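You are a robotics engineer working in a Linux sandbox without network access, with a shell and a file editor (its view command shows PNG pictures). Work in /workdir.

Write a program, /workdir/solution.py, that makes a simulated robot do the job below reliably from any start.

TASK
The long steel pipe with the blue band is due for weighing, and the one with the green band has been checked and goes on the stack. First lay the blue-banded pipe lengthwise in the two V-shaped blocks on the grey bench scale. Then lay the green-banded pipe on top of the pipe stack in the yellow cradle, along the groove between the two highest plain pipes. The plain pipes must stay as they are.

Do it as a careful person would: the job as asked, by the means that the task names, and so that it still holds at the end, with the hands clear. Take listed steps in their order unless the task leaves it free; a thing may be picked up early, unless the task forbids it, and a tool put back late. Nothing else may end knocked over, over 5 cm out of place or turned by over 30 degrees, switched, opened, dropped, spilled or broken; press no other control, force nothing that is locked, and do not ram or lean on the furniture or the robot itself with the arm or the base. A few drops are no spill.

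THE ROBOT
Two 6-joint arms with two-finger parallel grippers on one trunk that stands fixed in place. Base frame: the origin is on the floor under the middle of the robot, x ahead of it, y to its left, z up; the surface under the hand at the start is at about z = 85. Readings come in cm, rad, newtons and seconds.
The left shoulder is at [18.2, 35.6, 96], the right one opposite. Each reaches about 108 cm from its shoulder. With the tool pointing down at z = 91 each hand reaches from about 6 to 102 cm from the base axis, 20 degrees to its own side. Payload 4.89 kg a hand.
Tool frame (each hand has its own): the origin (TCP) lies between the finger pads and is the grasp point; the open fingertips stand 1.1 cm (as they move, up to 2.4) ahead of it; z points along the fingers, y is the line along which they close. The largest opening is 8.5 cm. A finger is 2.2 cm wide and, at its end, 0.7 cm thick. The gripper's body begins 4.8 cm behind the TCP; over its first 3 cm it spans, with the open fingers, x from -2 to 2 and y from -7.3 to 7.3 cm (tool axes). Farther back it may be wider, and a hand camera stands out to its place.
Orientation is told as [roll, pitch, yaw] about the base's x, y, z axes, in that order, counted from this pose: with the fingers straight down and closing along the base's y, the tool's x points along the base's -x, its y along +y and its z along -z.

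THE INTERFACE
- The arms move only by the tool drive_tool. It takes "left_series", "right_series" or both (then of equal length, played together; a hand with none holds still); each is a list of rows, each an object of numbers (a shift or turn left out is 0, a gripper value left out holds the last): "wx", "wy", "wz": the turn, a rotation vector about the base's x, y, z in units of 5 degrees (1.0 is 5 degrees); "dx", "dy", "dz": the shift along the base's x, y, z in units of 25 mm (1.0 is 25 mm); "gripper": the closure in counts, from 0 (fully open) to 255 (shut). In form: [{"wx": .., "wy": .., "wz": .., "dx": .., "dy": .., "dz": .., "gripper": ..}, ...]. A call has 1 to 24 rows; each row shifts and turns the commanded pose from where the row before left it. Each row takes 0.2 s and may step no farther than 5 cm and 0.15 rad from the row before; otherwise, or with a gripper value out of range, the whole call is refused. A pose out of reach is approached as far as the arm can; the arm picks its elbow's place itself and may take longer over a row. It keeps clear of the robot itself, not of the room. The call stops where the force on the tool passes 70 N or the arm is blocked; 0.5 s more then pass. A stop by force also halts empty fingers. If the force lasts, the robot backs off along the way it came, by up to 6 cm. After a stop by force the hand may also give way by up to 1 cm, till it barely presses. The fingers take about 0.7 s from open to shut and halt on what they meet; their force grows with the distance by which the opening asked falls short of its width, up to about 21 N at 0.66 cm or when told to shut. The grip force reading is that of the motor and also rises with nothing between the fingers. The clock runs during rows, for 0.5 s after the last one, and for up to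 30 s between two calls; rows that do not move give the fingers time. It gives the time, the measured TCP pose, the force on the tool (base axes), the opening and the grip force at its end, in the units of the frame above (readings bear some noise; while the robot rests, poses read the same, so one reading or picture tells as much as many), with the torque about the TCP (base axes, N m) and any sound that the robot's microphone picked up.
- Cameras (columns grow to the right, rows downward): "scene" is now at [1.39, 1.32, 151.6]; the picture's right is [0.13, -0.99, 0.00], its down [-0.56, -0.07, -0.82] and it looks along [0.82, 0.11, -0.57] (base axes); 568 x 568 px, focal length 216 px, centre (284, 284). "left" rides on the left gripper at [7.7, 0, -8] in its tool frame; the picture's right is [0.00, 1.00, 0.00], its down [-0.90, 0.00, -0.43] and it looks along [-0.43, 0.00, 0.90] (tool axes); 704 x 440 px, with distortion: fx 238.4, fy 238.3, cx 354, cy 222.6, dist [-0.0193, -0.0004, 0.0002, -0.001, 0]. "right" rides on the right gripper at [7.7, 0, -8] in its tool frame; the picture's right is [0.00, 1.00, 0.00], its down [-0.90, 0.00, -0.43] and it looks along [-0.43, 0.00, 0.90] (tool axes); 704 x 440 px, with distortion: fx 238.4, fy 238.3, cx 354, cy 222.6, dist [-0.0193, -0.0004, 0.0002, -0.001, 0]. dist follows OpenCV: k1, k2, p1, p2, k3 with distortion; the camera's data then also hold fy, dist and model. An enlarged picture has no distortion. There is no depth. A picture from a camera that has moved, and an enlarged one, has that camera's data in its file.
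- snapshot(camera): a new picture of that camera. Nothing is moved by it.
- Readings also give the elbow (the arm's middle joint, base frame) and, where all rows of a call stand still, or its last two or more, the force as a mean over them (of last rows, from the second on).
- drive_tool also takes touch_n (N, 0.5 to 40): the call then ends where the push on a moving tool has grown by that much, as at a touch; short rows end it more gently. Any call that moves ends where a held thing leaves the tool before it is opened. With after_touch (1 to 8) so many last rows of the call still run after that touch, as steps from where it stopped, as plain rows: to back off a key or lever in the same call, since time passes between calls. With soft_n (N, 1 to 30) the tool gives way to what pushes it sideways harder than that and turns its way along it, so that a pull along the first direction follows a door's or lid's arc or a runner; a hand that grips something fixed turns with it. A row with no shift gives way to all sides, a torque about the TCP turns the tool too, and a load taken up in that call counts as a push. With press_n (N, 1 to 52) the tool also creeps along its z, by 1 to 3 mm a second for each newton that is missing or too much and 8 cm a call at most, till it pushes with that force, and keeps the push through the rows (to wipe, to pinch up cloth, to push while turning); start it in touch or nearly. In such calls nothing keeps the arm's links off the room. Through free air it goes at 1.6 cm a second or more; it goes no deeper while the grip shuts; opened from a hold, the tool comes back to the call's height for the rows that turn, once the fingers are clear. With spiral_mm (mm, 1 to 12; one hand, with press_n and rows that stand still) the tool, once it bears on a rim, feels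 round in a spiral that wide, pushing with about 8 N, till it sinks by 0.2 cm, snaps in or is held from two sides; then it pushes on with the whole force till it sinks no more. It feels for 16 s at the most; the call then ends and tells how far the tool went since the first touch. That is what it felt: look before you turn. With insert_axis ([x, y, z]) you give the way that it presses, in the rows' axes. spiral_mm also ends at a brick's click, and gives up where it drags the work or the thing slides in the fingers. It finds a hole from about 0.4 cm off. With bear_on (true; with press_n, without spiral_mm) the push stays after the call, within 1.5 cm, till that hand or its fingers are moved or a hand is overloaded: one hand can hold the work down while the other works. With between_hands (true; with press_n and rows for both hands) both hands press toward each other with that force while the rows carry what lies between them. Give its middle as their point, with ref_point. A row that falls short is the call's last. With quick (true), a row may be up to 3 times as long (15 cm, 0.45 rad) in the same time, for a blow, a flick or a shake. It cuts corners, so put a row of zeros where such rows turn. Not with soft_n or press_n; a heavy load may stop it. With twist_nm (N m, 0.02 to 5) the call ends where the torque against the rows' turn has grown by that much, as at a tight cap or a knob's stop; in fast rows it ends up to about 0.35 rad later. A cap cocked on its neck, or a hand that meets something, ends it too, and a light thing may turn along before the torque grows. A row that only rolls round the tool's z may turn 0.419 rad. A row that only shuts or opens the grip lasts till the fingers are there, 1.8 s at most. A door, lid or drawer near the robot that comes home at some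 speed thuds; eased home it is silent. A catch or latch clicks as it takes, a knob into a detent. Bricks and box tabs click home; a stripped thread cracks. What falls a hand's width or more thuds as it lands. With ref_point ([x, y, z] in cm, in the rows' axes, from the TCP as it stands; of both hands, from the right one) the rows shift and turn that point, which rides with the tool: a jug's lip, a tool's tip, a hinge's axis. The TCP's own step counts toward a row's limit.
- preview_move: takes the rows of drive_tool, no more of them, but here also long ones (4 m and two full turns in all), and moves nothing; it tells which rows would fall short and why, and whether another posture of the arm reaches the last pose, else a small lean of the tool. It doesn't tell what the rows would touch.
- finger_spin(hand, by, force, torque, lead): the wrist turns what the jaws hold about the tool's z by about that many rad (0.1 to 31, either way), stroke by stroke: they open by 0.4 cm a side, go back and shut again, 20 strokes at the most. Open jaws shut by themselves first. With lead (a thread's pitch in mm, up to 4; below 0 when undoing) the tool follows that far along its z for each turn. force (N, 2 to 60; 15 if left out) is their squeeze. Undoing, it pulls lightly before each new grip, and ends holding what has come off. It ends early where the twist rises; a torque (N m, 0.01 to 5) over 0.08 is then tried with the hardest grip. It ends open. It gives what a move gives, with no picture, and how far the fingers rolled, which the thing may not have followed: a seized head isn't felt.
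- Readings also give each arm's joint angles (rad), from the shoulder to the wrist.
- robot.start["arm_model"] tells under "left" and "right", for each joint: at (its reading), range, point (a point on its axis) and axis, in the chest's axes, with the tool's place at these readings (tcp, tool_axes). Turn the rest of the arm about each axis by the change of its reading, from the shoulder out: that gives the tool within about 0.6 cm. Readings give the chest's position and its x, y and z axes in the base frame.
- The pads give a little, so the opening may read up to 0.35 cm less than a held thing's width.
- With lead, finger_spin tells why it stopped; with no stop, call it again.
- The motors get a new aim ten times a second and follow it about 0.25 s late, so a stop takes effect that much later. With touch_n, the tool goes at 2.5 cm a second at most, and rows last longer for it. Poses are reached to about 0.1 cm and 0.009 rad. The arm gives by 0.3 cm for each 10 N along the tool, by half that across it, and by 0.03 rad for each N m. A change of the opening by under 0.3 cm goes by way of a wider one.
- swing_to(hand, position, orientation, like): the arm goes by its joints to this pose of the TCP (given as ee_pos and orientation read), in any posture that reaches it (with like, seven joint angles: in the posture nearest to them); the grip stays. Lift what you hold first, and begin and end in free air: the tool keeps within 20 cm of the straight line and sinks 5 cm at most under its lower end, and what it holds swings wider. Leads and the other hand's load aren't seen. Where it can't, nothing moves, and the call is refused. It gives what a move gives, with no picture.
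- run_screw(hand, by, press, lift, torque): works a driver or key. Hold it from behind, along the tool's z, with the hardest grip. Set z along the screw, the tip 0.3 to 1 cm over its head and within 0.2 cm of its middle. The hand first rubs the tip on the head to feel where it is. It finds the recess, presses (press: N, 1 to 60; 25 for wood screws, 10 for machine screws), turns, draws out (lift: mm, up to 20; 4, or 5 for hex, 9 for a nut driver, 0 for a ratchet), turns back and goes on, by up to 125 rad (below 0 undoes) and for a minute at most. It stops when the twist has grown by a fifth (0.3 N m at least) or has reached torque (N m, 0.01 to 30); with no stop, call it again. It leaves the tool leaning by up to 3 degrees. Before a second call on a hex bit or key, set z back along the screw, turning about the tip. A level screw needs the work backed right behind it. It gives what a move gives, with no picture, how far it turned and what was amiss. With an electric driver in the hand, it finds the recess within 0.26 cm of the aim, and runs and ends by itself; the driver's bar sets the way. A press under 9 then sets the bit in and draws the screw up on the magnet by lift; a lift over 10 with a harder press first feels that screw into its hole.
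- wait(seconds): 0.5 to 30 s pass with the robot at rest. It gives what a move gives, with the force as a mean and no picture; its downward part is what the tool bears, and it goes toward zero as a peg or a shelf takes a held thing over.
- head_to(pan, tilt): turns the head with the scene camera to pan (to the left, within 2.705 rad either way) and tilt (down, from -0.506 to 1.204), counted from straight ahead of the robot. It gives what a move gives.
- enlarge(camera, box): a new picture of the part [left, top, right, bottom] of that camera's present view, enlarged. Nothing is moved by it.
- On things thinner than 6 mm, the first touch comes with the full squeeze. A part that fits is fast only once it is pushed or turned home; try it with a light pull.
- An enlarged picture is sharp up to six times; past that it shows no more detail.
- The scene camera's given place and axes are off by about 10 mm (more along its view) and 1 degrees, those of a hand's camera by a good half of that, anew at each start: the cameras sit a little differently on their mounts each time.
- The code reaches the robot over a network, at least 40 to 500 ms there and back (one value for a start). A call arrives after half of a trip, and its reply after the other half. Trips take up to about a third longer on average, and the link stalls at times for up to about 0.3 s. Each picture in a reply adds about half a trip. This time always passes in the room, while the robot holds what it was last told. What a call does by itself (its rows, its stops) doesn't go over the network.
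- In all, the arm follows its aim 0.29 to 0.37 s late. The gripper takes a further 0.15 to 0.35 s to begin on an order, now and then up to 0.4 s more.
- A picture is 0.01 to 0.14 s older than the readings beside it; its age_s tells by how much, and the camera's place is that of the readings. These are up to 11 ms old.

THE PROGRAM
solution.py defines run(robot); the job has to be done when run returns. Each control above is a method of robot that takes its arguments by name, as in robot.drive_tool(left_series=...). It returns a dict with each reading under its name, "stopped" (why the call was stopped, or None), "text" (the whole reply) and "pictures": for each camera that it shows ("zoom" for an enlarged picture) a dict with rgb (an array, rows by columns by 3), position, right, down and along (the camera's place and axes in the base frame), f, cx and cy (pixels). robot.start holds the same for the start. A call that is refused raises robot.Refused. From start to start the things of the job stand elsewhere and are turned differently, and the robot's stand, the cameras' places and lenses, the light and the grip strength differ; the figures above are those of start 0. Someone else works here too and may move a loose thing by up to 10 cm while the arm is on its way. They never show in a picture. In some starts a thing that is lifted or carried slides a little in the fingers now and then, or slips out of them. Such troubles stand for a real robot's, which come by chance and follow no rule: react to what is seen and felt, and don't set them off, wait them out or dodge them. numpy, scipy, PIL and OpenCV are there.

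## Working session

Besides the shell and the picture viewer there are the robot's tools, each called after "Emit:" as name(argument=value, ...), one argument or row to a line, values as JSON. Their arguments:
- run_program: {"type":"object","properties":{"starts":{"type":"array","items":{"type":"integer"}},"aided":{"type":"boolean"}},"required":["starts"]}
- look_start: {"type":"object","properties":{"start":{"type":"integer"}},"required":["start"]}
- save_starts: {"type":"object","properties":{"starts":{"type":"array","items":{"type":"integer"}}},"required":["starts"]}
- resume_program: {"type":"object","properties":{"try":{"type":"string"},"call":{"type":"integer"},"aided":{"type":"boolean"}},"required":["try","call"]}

Start 0 reads:
time: 0.0
left_ee_pos: [28.35, 55.7, 130.18]
left_orientation: [0.0, 0.0, 0.0]
left_force: [0.5, -0.4, 0.3]
left_wrist_torque: [0.0, -0.04, 0.03]
left_opening: 8.53
left_finger_force: 0.1
left_joint angles: [-1.087, -0.503, 0.0, 1.503, 1.0, 1.571, -1.087]
left_elbow: [-2.67, 23.75, 133.15]
right_ee_pos: [36.31, -13.7, 130.16]
right_orientation: [0.0, -0.001, 0.0]
right_force: [0.6, 0.3, -0.5]
right_wrist_torque: [-0.04, 0.02, 0.0]
right_opening: 8.5
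right_finger_force: 0.0
right_joint angles: [0.422, -0.15, 0.0, 1.292, 1.141, 1.571, 0.422]
right_elbow: [0.11, -43.8, 138.15]
chest position: [-0.02, 0.01, 96.02]
chest axes: [[1.0, -0.0002, 0.0], [0.0002, 1.0, 0.0], [0.0, 0.0, 1.0]]
head pan, tilt: [0.131, 0.604]
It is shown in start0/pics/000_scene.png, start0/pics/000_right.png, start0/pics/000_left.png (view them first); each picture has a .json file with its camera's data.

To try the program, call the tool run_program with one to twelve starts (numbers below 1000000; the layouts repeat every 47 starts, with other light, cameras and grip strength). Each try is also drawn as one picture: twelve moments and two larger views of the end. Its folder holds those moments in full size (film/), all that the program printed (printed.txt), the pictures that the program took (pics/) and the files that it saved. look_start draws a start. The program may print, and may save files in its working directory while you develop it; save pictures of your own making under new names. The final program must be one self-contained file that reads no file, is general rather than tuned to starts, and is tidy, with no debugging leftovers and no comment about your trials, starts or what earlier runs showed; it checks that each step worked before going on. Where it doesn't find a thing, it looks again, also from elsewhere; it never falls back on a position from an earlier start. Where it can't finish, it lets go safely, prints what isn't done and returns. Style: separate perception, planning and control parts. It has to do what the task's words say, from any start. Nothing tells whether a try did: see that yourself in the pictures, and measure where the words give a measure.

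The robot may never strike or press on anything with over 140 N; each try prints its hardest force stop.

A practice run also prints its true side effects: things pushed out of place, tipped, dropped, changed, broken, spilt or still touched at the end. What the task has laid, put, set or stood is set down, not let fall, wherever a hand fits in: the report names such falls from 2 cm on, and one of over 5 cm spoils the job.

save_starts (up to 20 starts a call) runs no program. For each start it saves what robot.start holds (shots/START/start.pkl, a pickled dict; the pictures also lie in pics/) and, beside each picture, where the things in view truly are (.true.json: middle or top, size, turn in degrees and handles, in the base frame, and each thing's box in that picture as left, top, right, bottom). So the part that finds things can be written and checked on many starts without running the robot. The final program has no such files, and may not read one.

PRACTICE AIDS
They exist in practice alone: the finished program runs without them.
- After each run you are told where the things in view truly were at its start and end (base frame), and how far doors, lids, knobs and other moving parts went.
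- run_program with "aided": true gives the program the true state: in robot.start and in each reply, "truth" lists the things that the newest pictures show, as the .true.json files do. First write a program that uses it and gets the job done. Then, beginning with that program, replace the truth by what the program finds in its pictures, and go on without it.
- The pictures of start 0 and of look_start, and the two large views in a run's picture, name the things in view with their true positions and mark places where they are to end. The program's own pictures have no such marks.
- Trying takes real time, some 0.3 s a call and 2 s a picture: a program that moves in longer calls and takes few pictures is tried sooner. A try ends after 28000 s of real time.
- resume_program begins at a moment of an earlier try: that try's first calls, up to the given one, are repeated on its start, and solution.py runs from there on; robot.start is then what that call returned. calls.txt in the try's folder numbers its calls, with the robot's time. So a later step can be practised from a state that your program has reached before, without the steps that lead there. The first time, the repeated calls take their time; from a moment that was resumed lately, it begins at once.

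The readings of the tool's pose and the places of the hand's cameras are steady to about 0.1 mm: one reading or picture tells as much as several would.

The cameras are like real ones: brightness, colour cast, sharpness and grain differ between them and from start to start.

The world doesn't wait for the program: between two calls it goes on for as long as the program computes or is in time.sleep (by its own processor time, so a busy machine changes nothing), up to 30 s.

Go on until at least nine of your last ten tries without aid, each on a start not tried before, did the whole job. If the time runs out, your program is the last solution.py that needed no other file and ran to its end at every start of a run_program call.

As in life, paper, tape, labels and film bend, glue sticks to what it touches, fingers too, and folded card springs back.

```bash
cd /workdir; ls -laR . | head -50; cat start0/pics/*.json; nproc; python -c "import cv2, scipy, numpy; print(cv2.__version__, scipy.__version__, numpy.__version__)"
```

```text
.:
total 16
drwxr-xr-x  4 agent agent 4096 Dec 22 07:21 .
drwxr-xr-x 22 root  root  4096 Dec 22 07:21 ..
drwxr-xr-x  2 agent agent 4096 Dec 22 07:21 pics
drwxr-xr-x  3 agent agent 4096 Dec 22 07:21 start0

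./pics:
total 8
drwxr-xr-x 2 agent agent 4096 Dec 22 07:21 .
drwxr-xr-x 4 agent agent 4096 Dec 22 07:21 ..

./start0:
total 12
drwxr-xr-x 3 agent agent 4096 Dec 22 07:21 .
drwxr-xr-x 4 agent agent 4096 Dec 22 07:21 ..
drwxr-xr-x 2 agent agent 4096 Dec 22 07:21 pics

./start0/pics:
total 1348
drwxr-xr-x 2 agent agent   4096 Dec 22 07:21 .
drwxr-xr-x 3 agent agent   4096 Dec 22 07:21 ..
-rw-r--r-- 1 agent agent    272 Jan  1  1970 000_left.json
-rw-r--r-- 1 agent agent 406736 Jan  1  1970 000_left.png
-rw-r--r-- 1 agent agent    273 Jan  1  1970 000_right.json
-rw-r--r-- 1 agent agent 380058 Jan  1  1970 000_right.png
-rw-r--r-- 1 agent agent    193 Jan  1  1970 000_scene.json
-rw-r--r-- 1 agent agent 565507 Jan  1  1970 000_scene.png
{"position": [20.76, 55.7, 138.16], "right": [0.0002, 1.0, -0.0015], "down": [0.9026, 0.0004, 0.4304], "along": [0.4304, -0.0015, -0.9026], "f": 238.4, "cx": 354.0, "cy": 222.6, "fy": 238.3, "dist": [-0.0193, -0.0004, 0.0002, -0.001, 0], "model": "radial", "age_s": 0.103}{"position": [28.6, -13.68, 138.17], "right": [0.0002, 1.0, -0.0012], "down": [0.9027, 0.0003, 0.4304], "along": [0.4304, -0.0012, -0.9027], "f": 238.4, "cx": 354.0, "cy": 222.6, "fy": 238.3, "dist": [-0.0193, -0.0004, 0.0002, -0.001, 0], "model": "radial", "age_s": 0.121}{"position": [1.39, 1.32, 151.6], "right": [0.1307, -0.9914, 0.0], "down": [-0.5624, -0.0742, -0.8235], "along": [0.8165, 0.1077, -0.5672], "f": 216.2, "cx": 284.0, "cy": 284.0, "age_s": 0.098}2
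4.12.0 1.16.1 2.3.5
```

View /workdir/start0/pics/000_scene.png

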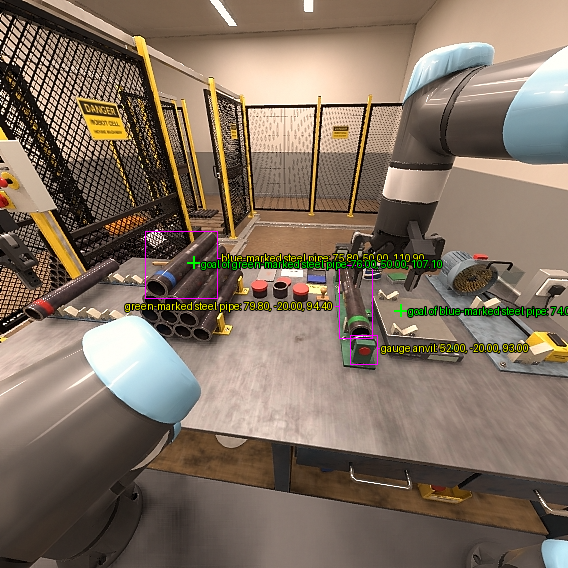

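View /workdir/start0/pics/000_right.png

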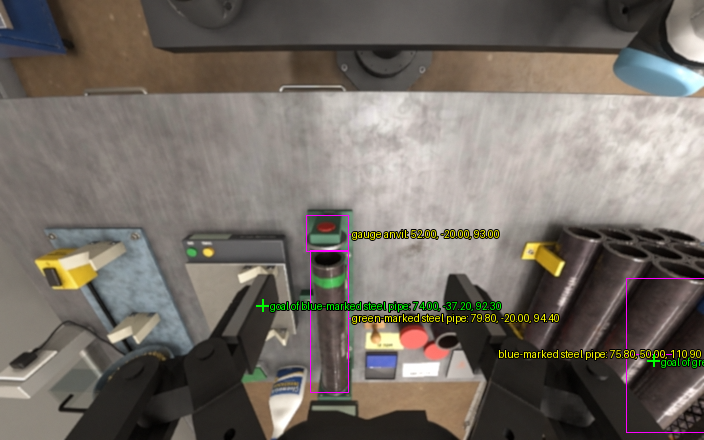

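View /workdir/start0/pics/000_left.png

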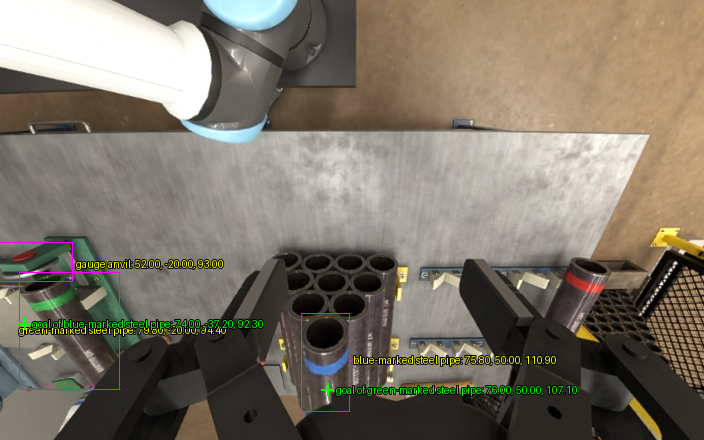

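Emit:
save_starts(
  starts=[0,1,2,3,4,5,6,7,8,9,10,11,12,13,14,15,16,17,18,19],
)

```text
shots/0: start.pkl, pics/000_scene.true.json, pics/000_right.true.json, pics/000_left.true.json
shots/1: start.pkl, pics/000_scene.true.json, pics/000_right.true.json, pics/000_left.true.json
shots/2: start.pkl, pics/000_scene.true.json, pics/000_right.true.json, pics/000_left.true.json
shots/3: start.pkl, pics/000_scene.true.json, pics/000_right.true.json, pics/000_left.true.json
shots/4: start.pkl, pics/000_scene.true.json, pics/000_right.true.json, pics/000_left.true.json
shots/5: start.pkl, pics/000_scene.true.json, pics/000_right.true.json, pics/000_left.true.json
shots/6: start.pkl, pics/000_scene.true.json, pics/000_right.true.json, pics/000_left.true.json
shots/7: start.pkl, pics/000_scene.true.json, pics/000_right.true.json, pics/000_left.true.json
shots/8: start.pkl, pics/000_scene.true.json, pics/000_right.true.json, pics/000_left.true.json
shots/9: start.pkl, pics/000_scene.true.json, pics/000_right.true.json, pics/000_left.true.json
shots/10: start.pkl, pics/000_scene.true.json, pics/000_right.true.json, pics/000_left.true.json
shots/11: start.pkl, pics/000_scene.true.json, pics/000_right.true.json, pics/000_left.true.json
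shots/12: start.pkl, pics/000_scene.true.json, pics/000_right.true.json, pics/000_left.true.json
shots/13: start.pkl, pics/000_scene.true.json, pics/000_right.true.json, pics/000_left.true.json
shots/14: start.pkl, pics/000_scene.true.json, pics/000_right.true.json, pics/000_left.true.json
shots/15: start.pkl, pics/000_scene.true.json, pics/000_right.true.json, pics/000_left.true.json
shots/16: start.pkl, pics/000_scene.true.json, pics/000_right.true.json, pics/000_left.true.json
shots/17: start.pkl, pics/000_scene.true.json, pics/000_right.true.json, pics/000_left.true.json
shots/18: start.pkl, pics/000_scene.true.json, pics/000_right.true.json, pics/000_left.true.json
shots/19: start.pkl, pics/000_scene.true.json, pics/000_right.true.json, pics/000_left.true.json
```

Emit:
look_start(
  start=1,
)

```text
time: 0.0
left_ee_pos: [25.63, 54.76, 132.46]
left_orientation: [0.0, 0.0, 0.0]
left_force: [-0.5, -0.4, 0.1]
left_wrist_torque: [0.0, 0.0, 0.04]
left_opening: 8.52
left_finger_force: 0.0
left_joint angles: [-1.189, -0.536, 0.0, 1.443, 0.908, 1.571, -1.187]
left_elbow: [-1.32, 21.71, 132.14]
right_ee_pos: [37.5, -10.1, 130.21]
right_orientation: [0.0, -0.002, 0.0]
right_force: [0.1, 0.8, -0.3]
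right_wrist_torque: [0.0, -0.02, 0.0]
right_opening: 8.52
right_finger_force: 0.1
right_joint angles: [0.489, -0.072, 0.0, 1.222, 1.152, 1.571, 0.489]
right_elbow: [3.15, -42.81, 138.44]
chest position: [0.0, -0.01, 96.01]
chest axes: [[1.0, -0.0002, 0.0], [0.0002, 1.0, 0.0], [0.0, 0.0, 1.0]]
head pan, tilt: [0.068, 0.56]
pictures: runs/002_start1/pics/000_scene.png, runs/002_start1/pics/000_right.png, runs/002_start1/pics/000_left.png
```

```bash
cd /workdir; ls shots shots/0 shots/0/pics runs; cat shots/0/pics/*.true.json; python -c "
import pickle
d=pickle.load(open('shots/0/start.pkl','rb'))
for k,v in d.items():
    if k!='pictures': print(k, v)
for k,v in d['pictures'].items():
    print(k,{a:(b if a!='rgb' else b.shape) for a,b in v.items()})
"
```

```text
runs:
002_start1

shots:
0
1
10
11
12
13
14
15
16
17
18
19
2
3
4
5
6
7
8
9

shots/0:
pics
start.pkl

shots/0/pics:
000_left.json
000_left.png
000_left.true.json
000_right.json
000_right.png
000_right.true.json
000_scene.json
000_scene.png
000_scene.true.json
{"time_s": 0.0, "things": [{"name": "blue-marked steel pipe", "centre": [75.8, 50.0, 110.9], "size": [7.6, 43.5, 7.6], "yaw": -90.0, "tilt": 0, "foot_top_z": [107.1, 114.8], "box": [301, 313, 349, 411]}, {"name": "scale cradle", "top": [74.0, -37.2, 92.3], "size": [8.4, 46.0], "yaw": -90.0}, {"name": "green-marked steel pipe", "centre": [79.8, -20.0, 94.4], "size": [7.6, 43.5, 7.6], "yaw": -90.0, "tilt": 32, "foot_top_z": [89.2, 99.7], "box": [19, 272, 119, 389]}, {"name": "pipe stack top", "top": [76.0, 50.0, 107.1], "size": [8.0, 44.0], "yaw": -90.0}, {"name": "gauge anvil", "centre": [52.0, -20.0, 93.0], "handles": [[50.1, -20.0, 94.4]], "moves": "slides", "axis": [1.0, 0.0, 0.0], "now": -0.0, "shut_open": [0.0, 6.2], "box": [-2, 242, 72, 281]}]}{"time_s":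 0.0, "things": [{"name": "blue-marked steel pipe", "centre": [75.8, 50.0, 110.9], "size": [7.6, 43.5, 7.6], "yaw": -90.0, "tilt": 0, "foot_top_z": [107.1, 114.8], "box": [626, 278, 717, 432]}, {"name": "scale cradle", "top": [74.0, -37.2, 92.3], "size": [8.4, 46.0], "yaw": -90.0}, {"name": "green-marked steel pipe", "centre": [79.8, -20.0, 94.4], "size": [7.6, 43.5, 7.6], "yaw": -90.0, "tilt": 32, "foot_top_z": [89.2, 99.7], "box": [310, 250, 348, 392]}, {"name": "pipe stack top", "top": [76.0, 50.0, 107.1], "size": [8.0, 44.0], "yaw": -90.0}, {"name": "gauge anvil", "centre": [52.0, -20.0, 93.0], "handles": [[50.1, -20.0, 94.4]], "moves": "slides", "axis": [1.0, 0.0, 0.0], "now": -0.0, "shut_open": [0.0, 6.2], "box": [306, 215, 348, 251]}]}{"time_s": 0.0, "things": [{"name": "blue-marked steel pipe", "centre": [75.8, 50.0, 110.9], "size": [7.6, 43.5, 7.6], "yaw": -90.0, "tilt": 0, "foot_top_z": [107.1, 114.8], "box": [145, 231, 217, 298]}, {"name": "scale cradle", "top": [74.0, -37.2, 92.3], "size": [8.4, 46.0], "yaw": -90.0}, {"name": "green-marked steel pipe", "centre": [79.8, -20.0, 94.4], "size": [7.6, 43.5, 7.6], "yaw": -90.0, "tilt": 32, "foot_top_z": [89.2, 99.7], "box": [339, 265, 372, 338]}, {"name": "pipe stack top", "top": [76.0, 50.0, 107.1], "size": [8.0, 44.0], "yaw": -90.0}, {"name": "gauge anvil", "centre": [52.0, -20.0, 93.0], "handles": [[50.1, -20.0, 94.4]], "moves": "slides", "axis": [1.0, 0.0, 0.0], "now": -0.0, "shut_open": [0.0, 6.2], "box": [350, 335, 377, 364]}]}stopped None
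text time: 0.0
left_ee_pos: [28.35, 55.7, 130.18]
left_orientation: [0.0, 0.0, 0.0]
left_force: [0.5, -0.4, 0.3]
left_wrist_torque: [0.0, -0.04, 0.03]
left_opening: 8.53
left_finger_force: 0.1
left_joint angles: [-1.087, -0.503, 0.0, 1.503, 1.0, 1.571, -1.087]
left_elbow: [-2.67, 23.75, 133.15]
right_ee_pos: [36.31, -13.7, 130.16]
right_orientation: [0.0, -0.001, 0.0]
right_force: [0.6, 0.3, -0.5]
right_wrist_torque: [-0.04, 0.02, 0.0]
right_opening: 8.5
right_finger_force: 0.0
right_joint angles: [0.422, -0.15, 0.0, 1.292, 1.141, 1.571, 0.422]
right_elbow: [0.11, -43.8, 138.15]
chest position: [-0.02, 0.01, 96.02]
chest axes: [[1.0, -0.0002, 0.0], [0.0002, 1.0, 0.0], [0.0, 0.0, 1.0]]
head pan, tilt: [0.131, 0.604]
time 0.0
left_ee_pos [28.35, 55.7, 130.18]
left_orientation [0.0, 0.0, 0.0]
left_force [0.5, -0.4, 0.3]
left_wrist_torque [0.0, -0.04, 0.03]
left_opening 8.53
left_finger_force 0.1
left_joint angles [-1.087, -0.503, 0.0, 1.503, 1.0, 1.571, -1.087]
left_elbow [-2.67, 23.75, 133.15]
right_ee_pos [36.31, -13.7, 130.16]
right_orientation [0.0, -0.001, 0.0]
right_force [0.6, 0.3, -0.5]
right_wrist_torque [-0.04, 0.02, 0.0]
right_opening 8.5
right_finger_force 0.0
right_joint angles [0.422, -0.15, 0.0, 1.292, 1.141, 1.571, 0.422]
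right_elbow [0.11, -43.8, 138.15]
chest position [-0.02, 0.01, 96.02]
chest axes [[1.0, -0.0002, 0.0], [0.0002, 1.0, 0.0], [0.0, 0.0, 1.0]]
head pan, tilt [0.131, 0.604]
arm_model {'left': {'at': [-1.08699, -0.50283, 0.0, 1.5036, 1.00077, 1.5708, -1.08682], 'range': [[-2.96706, 2.96706], [-1.65806, 1.95477], [0.0, 0.0], [0.03491, 2.86234], [-1.15192, 4.76475], [-2.96706, 2.96706], [-3.05433, 3.05433]], 'point': [[6.0, 42.0, 0.0], [18.22, 35.58, 0.0], [18.22, 35.58, 0.0], [-2.91, 23.54, 37.24], [12.44, 52.76, 58.4], [23.69, 46.85, 58.4], [28.34, 55.7, 48.39]], 'axis': [[0.0, 0.0, -1.0], [-0.8852, 0.4652, 0.0], [0.0, 0.0, 0.0], [-0.8852, 0.4652, 0.0], [0.8852, -0.4652, 0.0], [0.4652, 0.8852, 0.0], [0.0, 0.0, 1.0]], 'slides': [False, False, False, False, False, False, False], 'tcp': [28.34, 55.7, 34.19], 'tool_axes': [[-1.0, -0.0001, 0.0], [-0.0001, 1.0, 0.0], [0.0, 0.0, -1.0]]}, 'right': {'at': [0.4222, -0.15062, 0.0, 1.29137, 1.14075, 1.5708, 0.42237], 'range': [[-2.96706, 2.96706], [-1.65806, 1.95477], [0.0, 0.0], [0.03491, 2.86234], [-1.15192, 4.76475], [-2.96706, 2.96706], [-3.05433, 3.05433]], 'point': [[6.0, -42.0, 0.0], [0.34, -29.41, 0.0], [0.34, -29.41, 0.0], [-0.11, -43.98, 42.02], [32.39, -29.38, 58.36], [27.19, -17.79, 58.36], [36.31, -13.69, 48.36]], 'axis': [[0.0, 0.0, 1.0], [-0.4098, 0.9122, 0.0], [0.0, 0.0, 0.0], [-0.4098, 0.9122, 0.0], [0.4098, -0.9122, 0.0], [-0.9122, -0.4098, -0.0001], [0.0001, 0.0, -1.0]], 'slides': [False, False, False, False, False, False, False], 'tcp': [36.31, -13.69, 34.16], 'tool_axes': [[-1.0, 0.0002, -0.0001], [0.0002, 1.0, 0.0], [0.0001, 0.0, -1.0]]}}
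scene {'position': array([  1.39,   1.32, 151.6 ]), 'right': array([ 0.1307, -0.9914,  0.    ]), 'down': array([-0.5624, -0.0742, -0.8235]), 'along': array([ 0.8165,  0.1077, -0.5672]), 'f': 216.2, 'cx': 284.0, 'cy': 284.0, 'age_s': 0.098, 'rgb': (568, 568, 3)}
right {'position': array([ 28.6 , -13.68, 138.17]), 'right': array([ 2.0e-04,  1.0e+00, -1.2e-03]), 'down': array([9.027e-01, 3.000e-04, 4.304e-01]), 'along': array([ 0.4304, -0.0012, -0.9027]), 'f': 238.4, 'cx': 354.0, 'cy': 222.6, 'fy': 238.3, 'dist': array([-0.0193, -0.0004,  0.0002, -0.001 ,  0.    ]), 'model': 'radial', 'age_s': 0.121, 'rgb': (440, 704, 3)}
left {'position': array([ 20.76,  55.7 , 138.16]), 'right': array([ 2.0e-04,  1.0e+00, -1.5e-03]), 'down': array([9.026e-01, 4.000e-04, 4.304e-01]), 'along': array([ 0.4304, -0.0015, -0.9026]), 'f': 238.4, 'cx': 354.0, 'cy': 222.6, 'fy': 238.3, 'dist': array([-0.0193, -0.0004,  0.0002, -0.001 ,  0.    ]), 'model': 'radial', 'age_s': 0.103, 'rgb': (440, 704, 3)}
```

View /workdir/runs/002_start1/pics/000_scene.png

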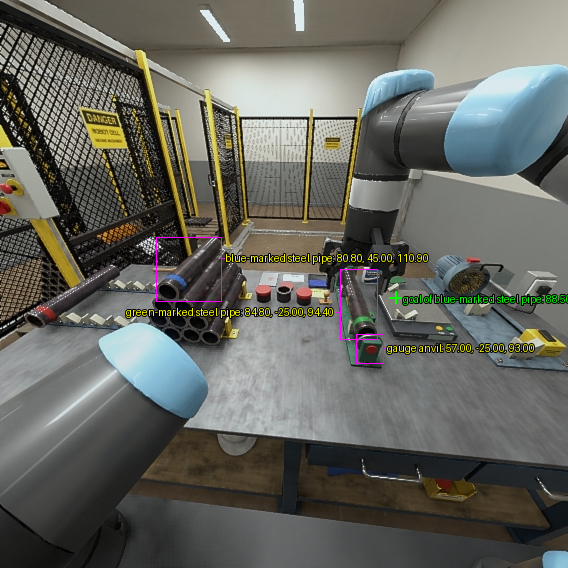

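```bash
cd /workdir; python -c "
import json,pickle
for s in range(20):
    th={}
    for c in ['scene','left','right']:
        for t in json.load(open(f'shots/{s}/pics/000_{c}.true.json'))['things']:
            th[t['name']]=t
    d=pickle.load(open(f'shots/{s}/start.pkl','rb'))
    print(s, d['left_ee_pos'], d['right_ee_pos'], d['head pan, tilt'])
    for n,t in sorted(th.items()):
        print('   ',n,{k:v for k,v in t.items() if k not in('name','box')})
"
python -c "
from PIL import Image
for k in range(2):
    W=Image.new('RGB',(568*3,300*4))
    for i in range(10):
        s=k*10+i
        im=Image.open(f'shots/{s}/pics/000_scene.png').crop((0,170,568,470))
        W.paste(im,(568*(i%3),300*(i//3)))
    W.save(f'pics/m{k}.png')
"
```

```text
0 [28.35, 55.7, 130.18] [36.31, -13.7, 130.16] [0.131, 0.604]
    blue-marked steel pipe {'centre': [75.8, 50.0, 110.9], 'size': [7.6, 43.5, 7.6], 'yaw': -90.0, 'tilt': 0, 'foot_top_z': [107.1, 114.8]}
    gauge anvil {'centre': [52.0, -20.0, 93.0], 'handles': [[50.1, -20.0, 94.4]], 'moves': 'slides', 'axis': [1.0, 0.0, 0.0], 'now': -0.0, 'shut_open': [0.0, 6.2]}
    green-marked steel pipe {'centre': [79.8, -20.0, 94.4], 'size': [7.6, 43.5, 7.6], 'yaw': -90.0, 'tilt': 32, 'foot_top_z': [89.2, 99.7]}
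    pipe stack top {'top': [76.0, 50.0, 107.1], 'size': [8.0, 44.0], 'yaw': -90.0}
    scale cradle {'top': [74.0, -37.2, 92.3], 'size': [8.4, 46.0], 'yaw': -90.0}
1 [25.63, 54.76, 132.46] [37.5, -10.1, 130.21] [0.068, 0.56]
    blue-marked steel pipe {'centre': [80.8, 45.0, 110.9], 'size': [7.6, 43.5, 7.6], 'yaw': -90.0, 'tilt': 0, 'foot_top_z': [107.1, 114.8]}
    gauge anvil {'centre': [57.0, -25.0, 93.0], 'handles': [[55.1, -25.0, 94.4]], 'moves': 'slides', 'axis': [1.0, 0.0, 0.0], 'now': -0.0, 'shut_open': [0.0, 6.2]}
    green-marked steel pipe {'centre': [84.8, -25.0, 94.4], 'size': [7.6, 43.5, 7.6], 'yaw': -90.0, 'tilt': 32, 'foot_top_z': [89.2, 99.7]}
    scale cradle {'top': [88.5, -45.5, 92.3], 'size': [8.4, 46.0], 'yaw': -90.0}
2 [34.05, 64.49, 130.21] [35.51, -15.65, 130.17] [0.079, 0.717]
    blue-marked steel pipe {'centre': [75.8, 45.0, 110.9], 'size': [7.6, 43.5, 7.6], 'yaw': -90.0, 'tilt': 0, 'foot_top_z': [107.1, 114.8]}
    gauge anvil {'centre': [52.0, -25.0, 93.0], 'handles': [[50.1, -25.0, 94.4]], 'moves': 'slides', 'axis': [1.0, 0.0, 0.0], 'now': -0.0, 'shut_open': [0.0, 6.2]}
    green-marked steel pipe {'centre': [78.8, -25.0, 94.4], 'size': [7.6, 43.5, 7.6], 'yaw': 90.0, 'tilt': 10, 'foot_top_z': [90.0, 98.9]}
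    pipe stack top {'top': [76.0, 45.0, 107.1], 'size': [8.0, 44.0], 'yaw': -90.0}
    scale cradle {'top': [80.4, -45.5, 92.3], 'size': [8.4, 46.0], 'yaw': -90.0}
3 [33.81, 64.56, 130.16] [35.69, -15.24, 130.17] [0.033, 0.74]
    blue-marked steel pipe {'centre': [75.8, 45.0, 110.9], 'size': [7.6, 43.5, 7.6], 'yaw': -90.0, 'tilt': 0, 'foot_top_z': [107.1, 114.8]}
    gauge anvil {'centre': [52.0, -25.0, 93.0], 'handles': [[50.1, -25.0, 94.4]], 'moves': 'slides', 'axis': [1.0, 0.0, 0.0], 'now': -0.0, 'shut_open': [0.0, 6.2]}
    green-marked steel pipe {'centre': [79.8, -25.0, 94.4], 'size': [7.6, 43.5, 7.6], 'yaw': -90.0, 'tilt': 32, 'foot_top_z': [89.2, 99.7]}
    pipe stack top {'top': [76.0, 45.0, 107.1], 'size': [8.0, 44.0], 'yaw': -90.0}
    scale cradle {'top': [61.7, -45.5, 92.3], 'size': [8.4, 46.0], 'yaw': -90.0}
4 [34.54, 17.69, 134.47] [36.32, -13.65, 134.12] [-0.052, 0.62]
    blue-marked steel pipe {'centre': [75.8, 40.0, 110.9], 'size': [7.6, 43.5, 7.6], 'yaw': -90.0, 'tilt': 0, 'foot_top_z': [107.1, 114.8]}
    green-marked steel pipe {'centre': [73.6, -26.6, 90.3], 'size': [7.6, 43.5, 7.6], 'yaw': 169.0, 'tilt': 45, 'foot_top_z': [84.2, 96.3]}
    scale cradle {'top': [74.0, -57.7, 92.3], 'size': [8.4, 46.0], 'yaw': -90.0}
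5 [35.55, 63.73, 130.21] [35.69, -15.18, 130.18] [0.073, 0.508]
    blue-marked steel pipe {'centre': [80.8, 45.0, 110.9], 'size': [7.6, 43.5, 7.6], 'yaw': -90.0, 'tilt': 0, 'foot_top_z': [107.1, 114.8]}
    gauge anvil {'centre': [57.0, -25.0, 93.0], 'handles': [[55.1, -25.0, 94.4]], 'moves': 'slides', 'axis': [1.0, 0.0, 0.0], 'now': -0.0, 'shut_open': [0.0, 6.2]}
    green-marked steel pipe {'centre': [80.6, -25.0, 94.4], 'size': [7.6, 43.5, 7.6], 'yaw': -90.0, 'tilt': 36, 'foot_top_z': [89.1, 99.8]}
    scale cradle {'top': [89.4, -45.5, 92.3], 'size': [8.4, 46.0], 'yaw': -90.0}
6 [37.3, 61.74, 130.21] [36.07, -14.24, 130.19] [0.038, 0.747]
    blue-marked steel pipe {'centre': [75.8, 40.0, 110.9], 'size': [7.6, 43.5, 7.6], 'yaw': -90.0, 'tilt': 0, 'foot_top_z': [107.1, 114.8]}
    gauge anvil {'centre': [52.0, -30.0, 93.0], 'handles': [[50.1, -30.0, 94.4]], 'moves': 'slides', 'axis': [1.0, 0.0, 0.0], 'now': -0.0, 'shut_open': [0.0, 6.2]}
    green-marked steel pipe {'centre': [79.8, -30.0, 94.4], 'size': [7.6, 43.5, 7.6], 'yaw': -90.0, 'tilt': 32, 'foot_top_z': [89.2, 99.7]}
    pipe stack top {'top': [76.0, 40.0, 107.1], 'size': [8.0, 44.0], 'yaw': -90.0}
    scale cradle {'top': [89.1, -50.5, 92.3], 'size': [8.4, 46.0], 'yaw': -90.0}
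7 [34.76, 64.36, 130.2] [37.2, -11.09, 130.18] [0.019, 0.792]
    blue-marked steel pipe {'centre': [80.8, 45.0, 110.9], 'size': [7.6, 43.5, 7.6], 'yaw': -90.0, 'tilt': 0, 'foot_top_z': [107.1, 114.8]}
    gauge anvil {'centre': [57.0, -25.0, 93.0], 'handles': [[55.1, -25.0, 94.4]], 'moves': 'slides', 'axis': [1.0, 0.0, 0.0], 'now': -0.0, 'shut_open': [0.0, 6.2]}
    green-marked steel pipe {'centre': [83.7, -25.0, 94.4], 'size': [7.6, 43.5, 7.6], 'yaw': -90.0, 'tilt': 45, 'foot_top_z': [89.0, 99.8]}
    scale cradle {'top': [64.5, -45.5, 92.3], 'size': [8.4, 46.0], 'yaw': -90.0}
8 [35.64, 63.87, 130.21] [36.67, -12.68, 135.51] [0.056, 0.661]
    blue-marked steel pipe {'centre': [75.8, 45.0, 110.9], 'size': [7.6, 43.5, 7.6], 'yaw': -90.0, 'tilt': 0, 'foot_top_z': [107.1, 114.8]}
    green-marked steel pipe {'centre': [75.6, -25.0, 94.4], 'size': [7.6, 43.5, 7.6], 'yaw': 90.0, 'tilt': 24, 'foot_top_z': [89.4, 99.5]}
    pipe stack top {'top': [76.0, 45.0, 107.1], 'size': [8.0, 44.0], 'yaw': -90.0}
    scale cradle {'top': [83.1, -45.5, 92.3], 'size': [8.4, 46.0], 'yaw': -90.0}
9 [36.23, 62.03, 130.21] [35.2, -16.37, 134.43] [0.01, 0.625]
    blue-marked steel pipe {'centre': [75.8, 40.0, 110.9], 'size': [7.6, 43.5, 7.6], 'yaw': -90.0, 'tilt': 0, 'foot_top_z': [107.1, 114.8]}
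    green-marked steel pipe {'centre': [79.8, -33.8, 92.6], 'size': [7.6, 43.5, 7.6], 'yaw': -105.0, 'tilt': 20, 'foot_top_z': [84.1, 101.2]}
    pipe stack top {'top': [76.0, 40.0, 107.1], 'size': [8.0, 44.0], 'yaw': -90.0}
    scale cradle {'top': [90.8, -50.6, 92.3], 'size': [8.4, 46.0], 'yaw': -90.0}
10 [35.85, 14.9, 134.66] [36.77, -12.33, 130.2] [0.014, 0.883]
    blue-marked steel pipe {'centre': [75.8, 40.0, 110.9], 'size': [7.6, 43.5, 7.6], 'yaw': -90.0, 'tilt': 0, 'foot_top_z': [107.1, 114.8]}
    gauge anvil {'centre': [52.0, -30.0, 93.0], 'handles': [[50.1, -30.0, 94.4]], 'moves': 'slides', 'axis': [1.0, 0.0, 0.0], 'now': -0.0, 'shut_open': [0.0, 6.2]}
    green-marked steel pipe {'centre': [58.7, -24.8, 93.5], 'size': [7.6, 43.5, 7.6], 'yaw': 56.0, 'tilt': 26, 'foot_top_z': [83.9, 103.1]}
    pipe stack top {'top': [76.0, 40.0, 107.1], 'size': [8.0, 44.0], 'yaw': -90.0}
    scale cradle {'top': [81.3, -50.5, 92.3], 'size': [8.4, 46.0], 'yaw': -90.0}
11 [34.35, 64.33, 130.2] [35.27, -16.23, 133.46] [-0.002, 0.689]
    blue-marked steel pipe {'centre': [75.8, 45.0, 110.9], 'size': [7.6, 43.5, 7.6], 'yaw': -90.0, 'tilt': 0, 'foot_top_z': [107.1, 114.8]}
    gauge anvil {'centre': [52.0, -25.0, 93.0], 'handles': [[50.1, -25.0, 94.4]], 'moves': 'slides', 'axis': [1.0, 0.0, 0.0], 'now': -0.0, 'shut_open': [0.0, 6.2]}
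    green-marked steel pipe {'centre': [79.8, -25.0, 94.4], 'size': [7.6, 43.5, 7.6], 'yaw': -90.0, 'tilt': 32, 'foot_top_z': [89.2, 99.7]}
    pipe stack top {'top': [76.0, 45.0, 107.1], 'size': [8.0, 44.0], 'yaw': -90.0}
    scale cradle {'top': [63.9, -45.5, 92.3], 'size': [8.4, 46.0], 'yaw': -90.0}
12 [36.5, 62.0, 130.21] [35.23, -16.28, 130.19] [-0.054, 0.782]
    blue-marked steel pipe {'centre': [75.8, 40.0, 110.9], 'size': [7.6, 43.5, 7.6], 'yaw': -90.0, 'tilt': 0, 'foot_top_z': [107.1, 114.8]}
    gauge anvil {'centre': [52.0, -30.0, 93.0], 'handles': [[50.1, -30.0, 94.4]], 'moves': 'slides', 'axis': [1.0, 0.0, 0.0], 'now': -0.0, 'shut_open': [0.0, 6.2]}
    green-marked steel pipe {'centre': [79.8, -30.0, 94.4], 'size': [7.6, 43.5, 7.6], 'yaw': -90.0, 'tilt': 32, 'foot_top_z': [89.2, 99.7]}
    scale cradle {'top': [62.3, -50.5, 92.3], 'size': [8.4, 46.0], 'yaw': -90.0}
13 [35.57, 15.55, 135.29] [36.93, -11.9, 136.04] [0.009, 0.717]
    blue-marked steel pipe {'centre': [80.8, 45.0, 110.9], 'size': [7.6, 43.5, 7.6], 'yaw': -90.0, 'tilt': 0, 'foot_top_z': [107.1, 114.8]}
    green-marked steel pipe {'centre': [79.3, -23.9, 90.4], 'size': [7.6, 43.5, 7.6], 'yaw': -20.0, 'tilt': 26, 'foot_top_z': [84.6, 96.2]}
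    scale cradle {'top': [79.0, -52.5, 92.3], 'size': [8.4, 46.0], 'yaw': -90.0}
14 [35.51, 62.57, 130.21] [35.15, -16.39, 130.18] [-0.063, 0.635]
    blue-marked steel pipe {'centre': [75.8, 40.0, 110.9], 'size': [7.6, 43.5, 7.6], 'yaw': -90.0, 'tilt': 0, 'foot_top_z': [107.1, 114.8]}
    gauge anvil {'centre': [52.0, -30.0, 93.0], 'handles': [[50.1, -30.0, 94.4]], 'moves': 'slides', 'axis': [1.0, 0.0, 0.0], 'now': -0.0, 'shut_open': [0.0, 6.2]}
    green-marked steel pipe {'centre': [79.4, -34.5, 92.6], 'size': [7.6, 43.5, 7.6], 'yaw': 116.0, 'tilt': 43, 'foot_top_z': [83.9, 101.3]}
    pipe stack top {'top': [76.0, 40.0, 107.1], 'size': [8.0, 44.0], 'yaw': -90.0}
    scale cradle {'top': [63.7, -50.9, 92.3], 'size': [8.4, 46.0], 'yaw': -90.0}
15 [36.16, 14.08, 136.59] [37.05, -11.64, 130.17] [0.077, 0.691]
    blue-marked steel pipe {'centre': [75.8, 45.0, 110.9], 'size': [7.6, 43.5, 7.6], 'yaw': -90.0, 'tilt': 0, 'foot_top_z': [107.1, 114.8]}
    gauge anvil {'centre': [52.0, -25.0, 93.0], 'handles': [[50.1, -25.0, 94.4]], 'moves': 'slides', 'axis': [1.0, 0.0, 0.0], 'now': -0.0, 'shut_open': [0.0, 6.2]}
    green-marked steel pipe {'centre': [79.8, -25.0, 94.4], 'size': [7.6, 43.5, 7.6], 'yaw': -90.0, 'tilt': 32, 'foot_top_z': [89.2, 99.7]}
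    pipe stack top {'top': [76.0, 45.0, 107.1], 'size': [8.0, 44.0], 'yaw': -90.0}
    scale cradle {'top': [87.4, -45.5, 92.3], 'size': [8.4, 46.0], 'yaw': -90.0}
16 [35.96, 62.35, 130.23] [37.0, -11.68, 134.49] [0.012, 0.785]
    blue-marked steel pipe {'centre': [75.8, 40.0, 110.9], 'size': [7.6, 43.5, 7.6], 'yaw': -90.0, 'tilt': 0, 'foot_top_z': [107.1, 114.8]}
    green-marked steel pipe {'centre': [78.0, -28.1, 95.4], 'size': [7.6, 43.5, 7.6], 'yaw': 97.0, 'tilt': 35, 'foot_top_z': [88.8, 101.9]}
    pipe stack top {'top': [76.0, 40.0, 107.1], 'size': [8.0, 44.0], 'yaw': -90.0}
    scale cradle {'top': [86.2, -50.5, 92.3], 'size': [8.4, 46.0], 'yaw': -90.0}
17 [35.46, 15.79, 133.34] [34.68, -17.43, 130.19] [0.01, 0.798]
    blue-marked steel pipe {'centre': [75.8, 40.0, 110.9], 'size': [7.6, 43.5, 7.6], 'yaw': -90.0, 'tilt': 0, 'foot_top_z': [107.1, 114.8]}
    gauge anvil {'centre': [52.0, -30.0, 93.0], 'handles': [[50.1, -30.0, 94.4]], 'moves': 'slides', 'axis': [1.0, 0.0, 0.0], 'now': -0.0, 'shut_open': [0.0, 6.2]}
    green-marked steel pipe {'centre': [79.8, -30.0, 94.4], 'size': [7.6, 43.5, 7.6], 'yaw': -90.0, 'tilt': 32, 'foot_top_z': [89.2, 99.7]}
    pipe stack top {'top': [76.0, 40.0, 107.1], 'size': [8.0, 44.0], 'yaw': -90.0}
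    scale cradle {'top': [82.6, -50.5, 92.3], 'size': [8.4, 46.0], 'yaw': -90.0}
18 [34.51, 64.19, 130.19] [37.23, -10.78, 130.18] [0.01, 0.73]
    blue-marked steel pipe {'centre': [80.8, 45.0, 110.9], 'size': [7.6, 43.5, 7.6], 'yaw': -90.0, 'tilt': 0, 'foot_top_z': [107.1, 114.8]}
    gauge anvil {'centre': [57.0, -25.0, 93.0], 'handles': [[55.1, -25.0, 94.4]], 'moves': 'slides', 'axis': [1.0, 0.0, 0.0], 'now': -0.0, 'shut_open': [0.0, 6.2]}
    green-marked steel pipe {'centre': [83.9, -25.0, 94.4], 'size': [7.6, 43.5, 7.6], 'yaw': 90.0, 'tilt': 38, 'foot_top_z': [89.1, 99.8]}
    scale cradle {'top': [62.0, -45.5, 92.3], 'size': [8.4, 46.0], 'yaw': -90.0}
19 [34.46, 64.39, 130.21] [35.98, -14.55, 130.18] [-0.031, 0.796]
    blue-marked steel pipe {'centre': [75.8, 45.0, 110.9], 'size': [7.6, 43.5, 7.6], 'yaw': -90.0, 'tilt': 0, 'foot_top_z': [107.1, 114.8]}
    gauge anvil {'centre': [52.0, -25.0, 93.0], 'handles': [[50.1, -25.0, 94.4]], 'moves': 'slides', 'axis': [1.0, 0.0, 0.0], 'now': -0.0, 'shut_open': [0.0, 6.2]}
    green-marked steel pipe {'centre': [72.4, -25.3, 90.5], 'size': [7.6, 43.5, 7.6], 'yaw': 31.0, 'tilt': 86, 'foot_top_z': [85.5, 95.4]}
    pipe stack top {'top': [76.0, 45.0, 107.1], 'size': [8.0, 44.0], 'yaw': -90.0}
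    scale cradle {'top': [54.4, -45.5, 92.3], 'size': [8.4, 46.0], 'yaw': -90.0}
```

View /workdir/pics/m0.png

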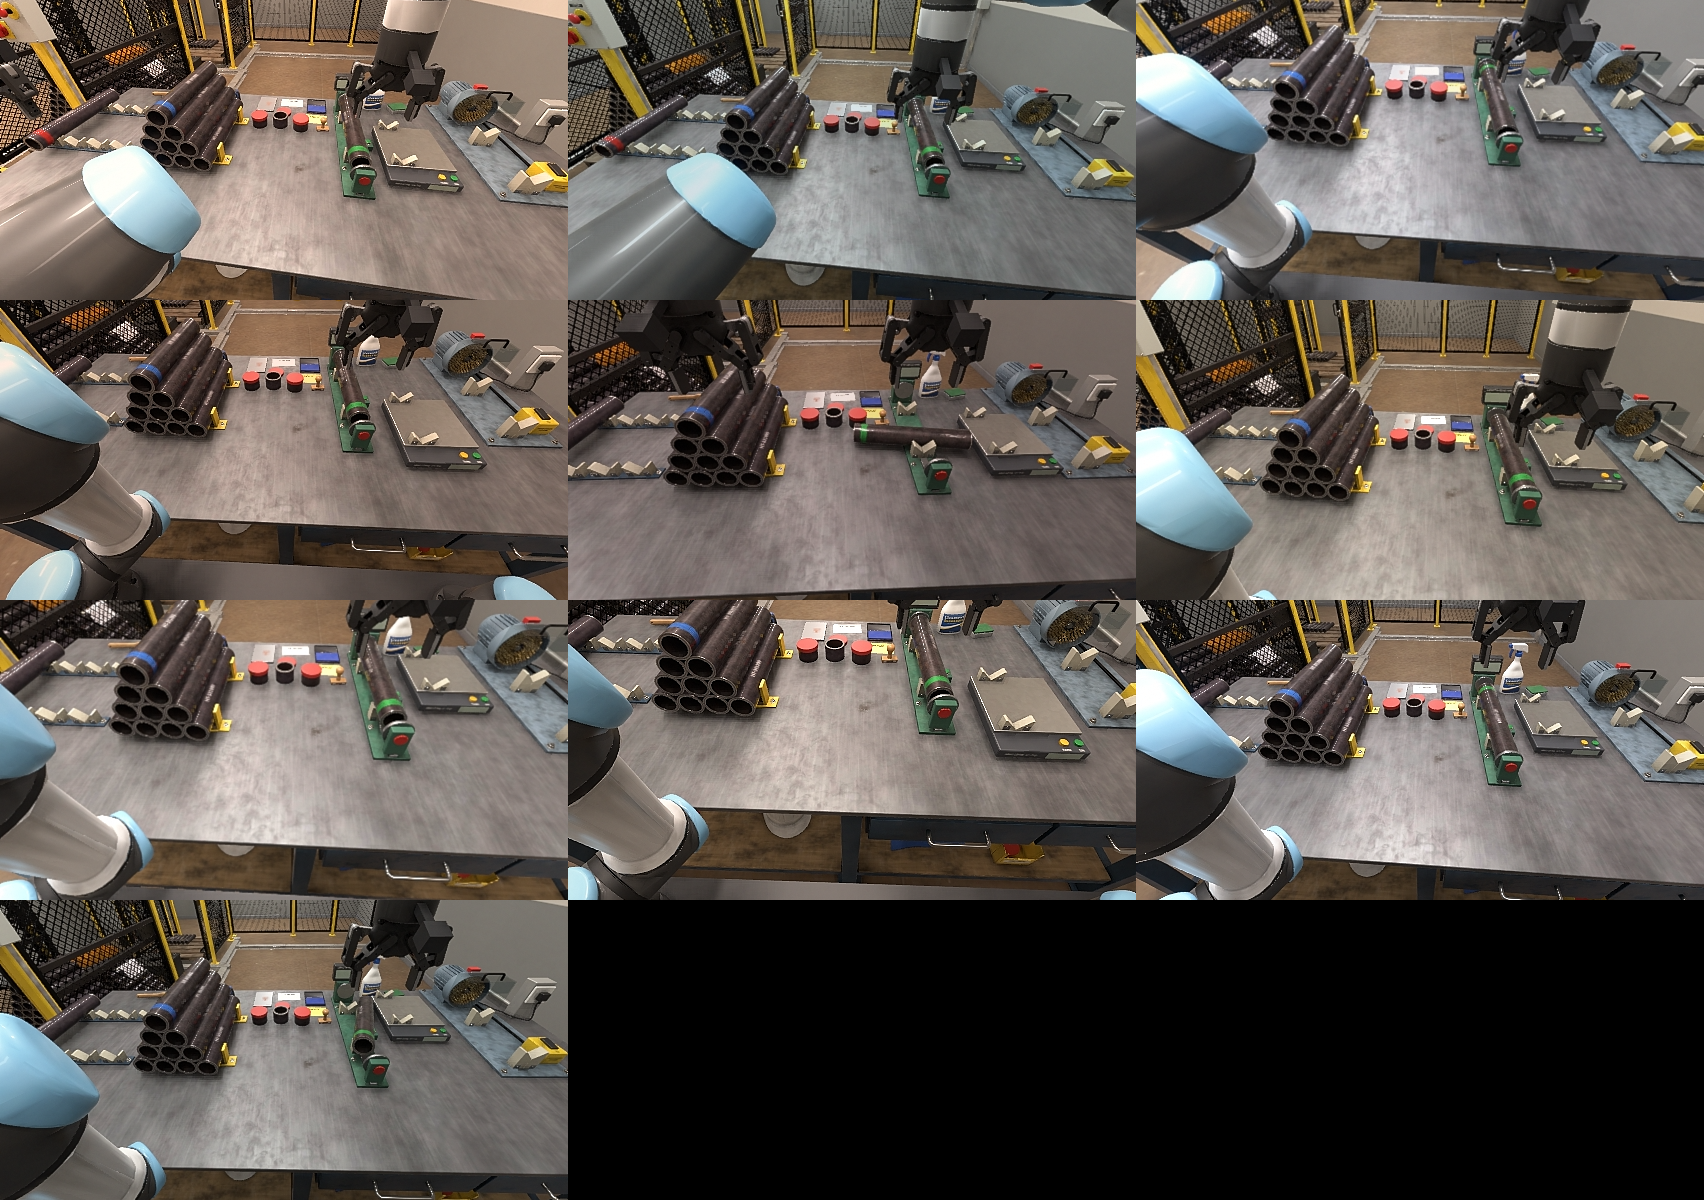

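View /workdir/pics/m1.png

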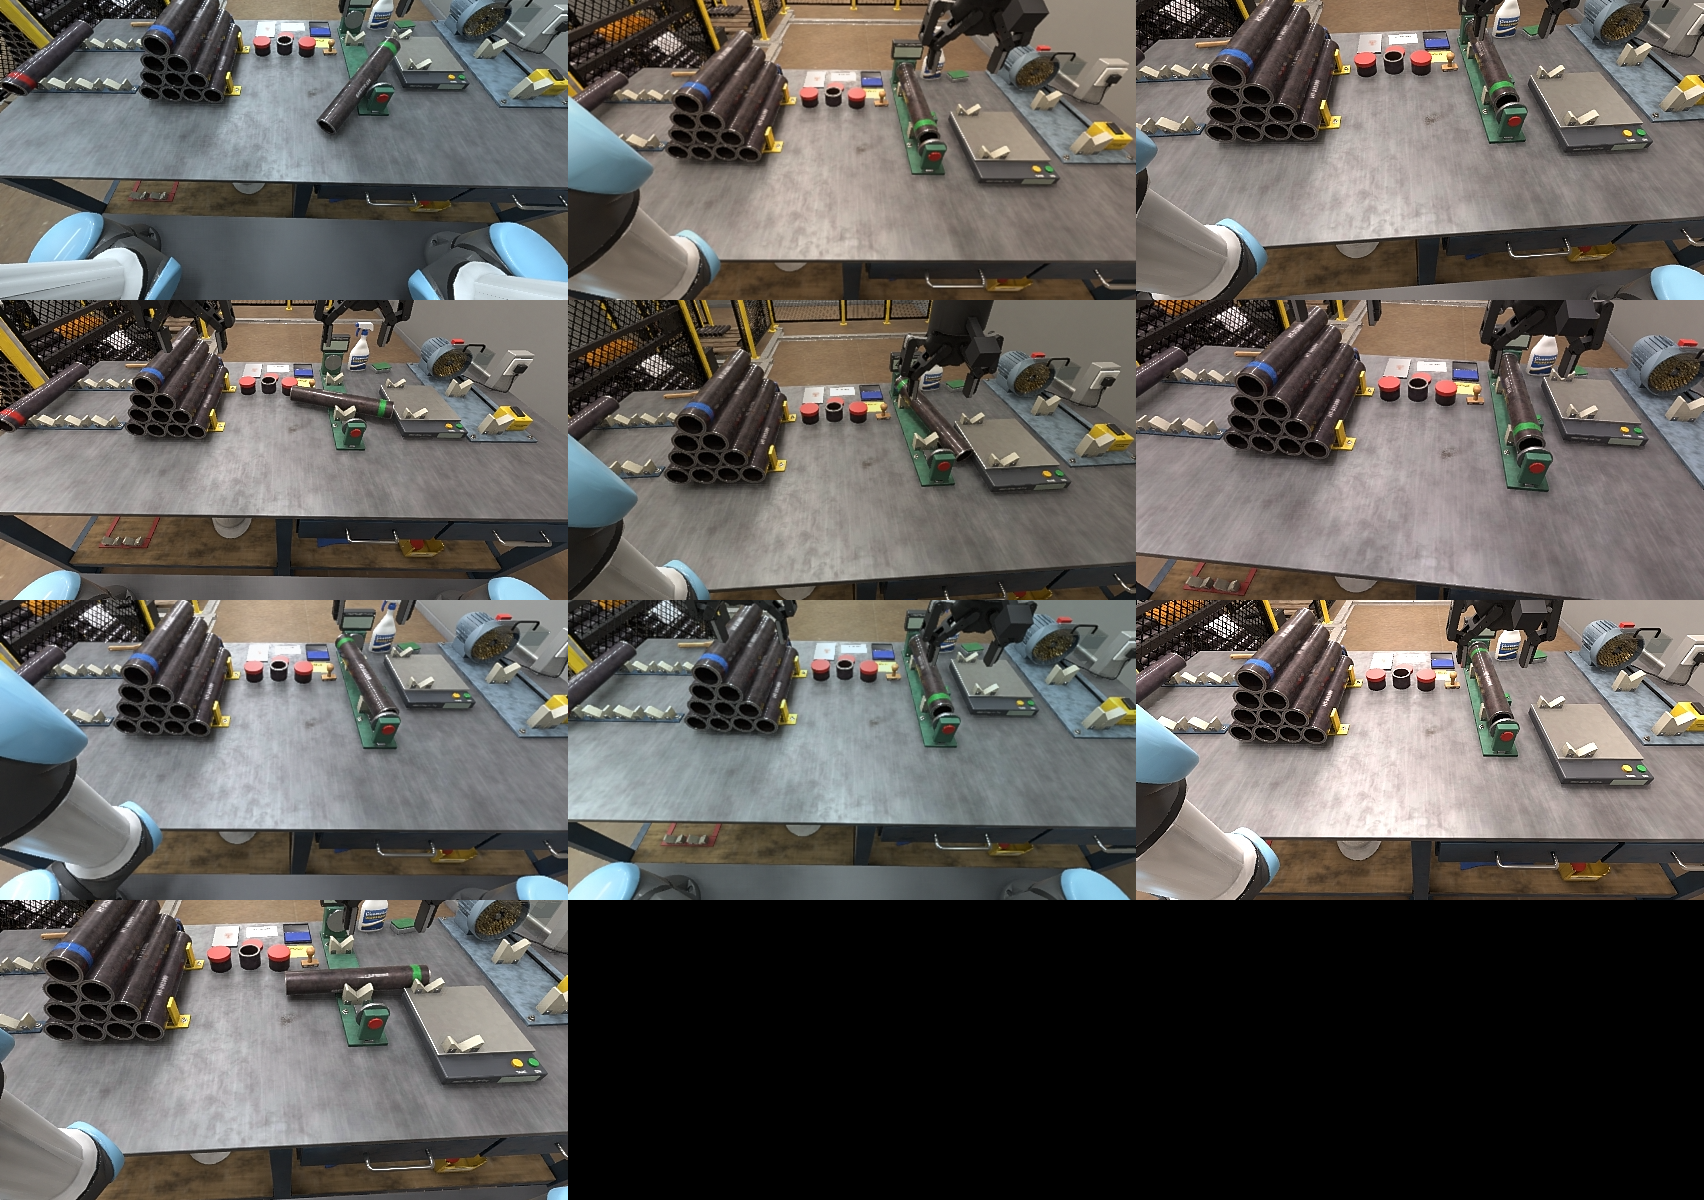

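Emit:
save_starts(
  starts=[20,21,22,23,24,25,26,27,28,29,30,31,32,33,34,35,36,37,38,39],
)

```text
shots/20: start.pkl, pics/000_scene.true.json, pics/000_right.true.json, pics/000_left.true.json
shots/21: start.pkl, pics/000_scene.true.json, pics/000_right.true.json, pics/000_left.true.json
shots/22: start.pkl, pics/000_scene.true.json, pics/000_right.true.json, pics/000_left.true.json
shots/23: start.pkl, pics/000_scene.true.json, pics/000_right.true.json, pics/000_left.true.json
shots/24: start.pkl, pics/000_scene.true.json, pics/000_right.true.json, pics/000_left.true.json
shots/25: start.pkl, pics/000_scene.true.json, pics/000_right.true.json, pics/000_left.true.json
shots/26: start.pkl, pics/000_scene.true.json, pics/000_right.true.json, pics/000_left.true.json
shots/27: start.pkl, pics/000_scene.true.json, pics/000_right.true.json, pics/000_left.true.json
shots/28: start.pkl, pics/000_scene.true.json, pics/000_right.true.json, pics/000_left.true.json
shots/29: start.pkl, pics/000_scene.true.json, pics/000_right.true.json, pics/000_left.true.json
shots/30: start.pkl, pics/000_scene.true.json, pics/000_right.true.json, pics/000_left.true.json
shots/31: start.pkl, pics/000_scene.true.json, pics/000_right.true.json, pics/000_left.true.json
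shots/32: start.pkl, pics/000_scene.true.json, pics/000_right.true.json, pics/000_left.true.json
shots/33: start.pkl, pics/000_scene.true.json, pics/000_right.true.json, pics/000_left.true.json
shots/34: start.pkl, pics/000_scene.true.json, pics/000_right.true.json, pics/000_left.true.json
shots/35: start.pkl, pics/000_scene.true.json, pics/000_right.true.json, pics/000_left.true.json
shots/36: start.pkl, pics/000_scene.true.json, pics/000_right.true.json, pics/000_left.true.json
shots/37: start.pkl, pics/000_scene.true.json, pics/000_right.true.json, pics/000_left.true.json
shots/38: start.pkl, pics/000_scene.true.json, pics/000_right.true.json, pics/000_left.true.json
shots/39: start.pkl, pics/000_scene.true.json, pics/000_right.true.json, pics/000_left.true.json
```

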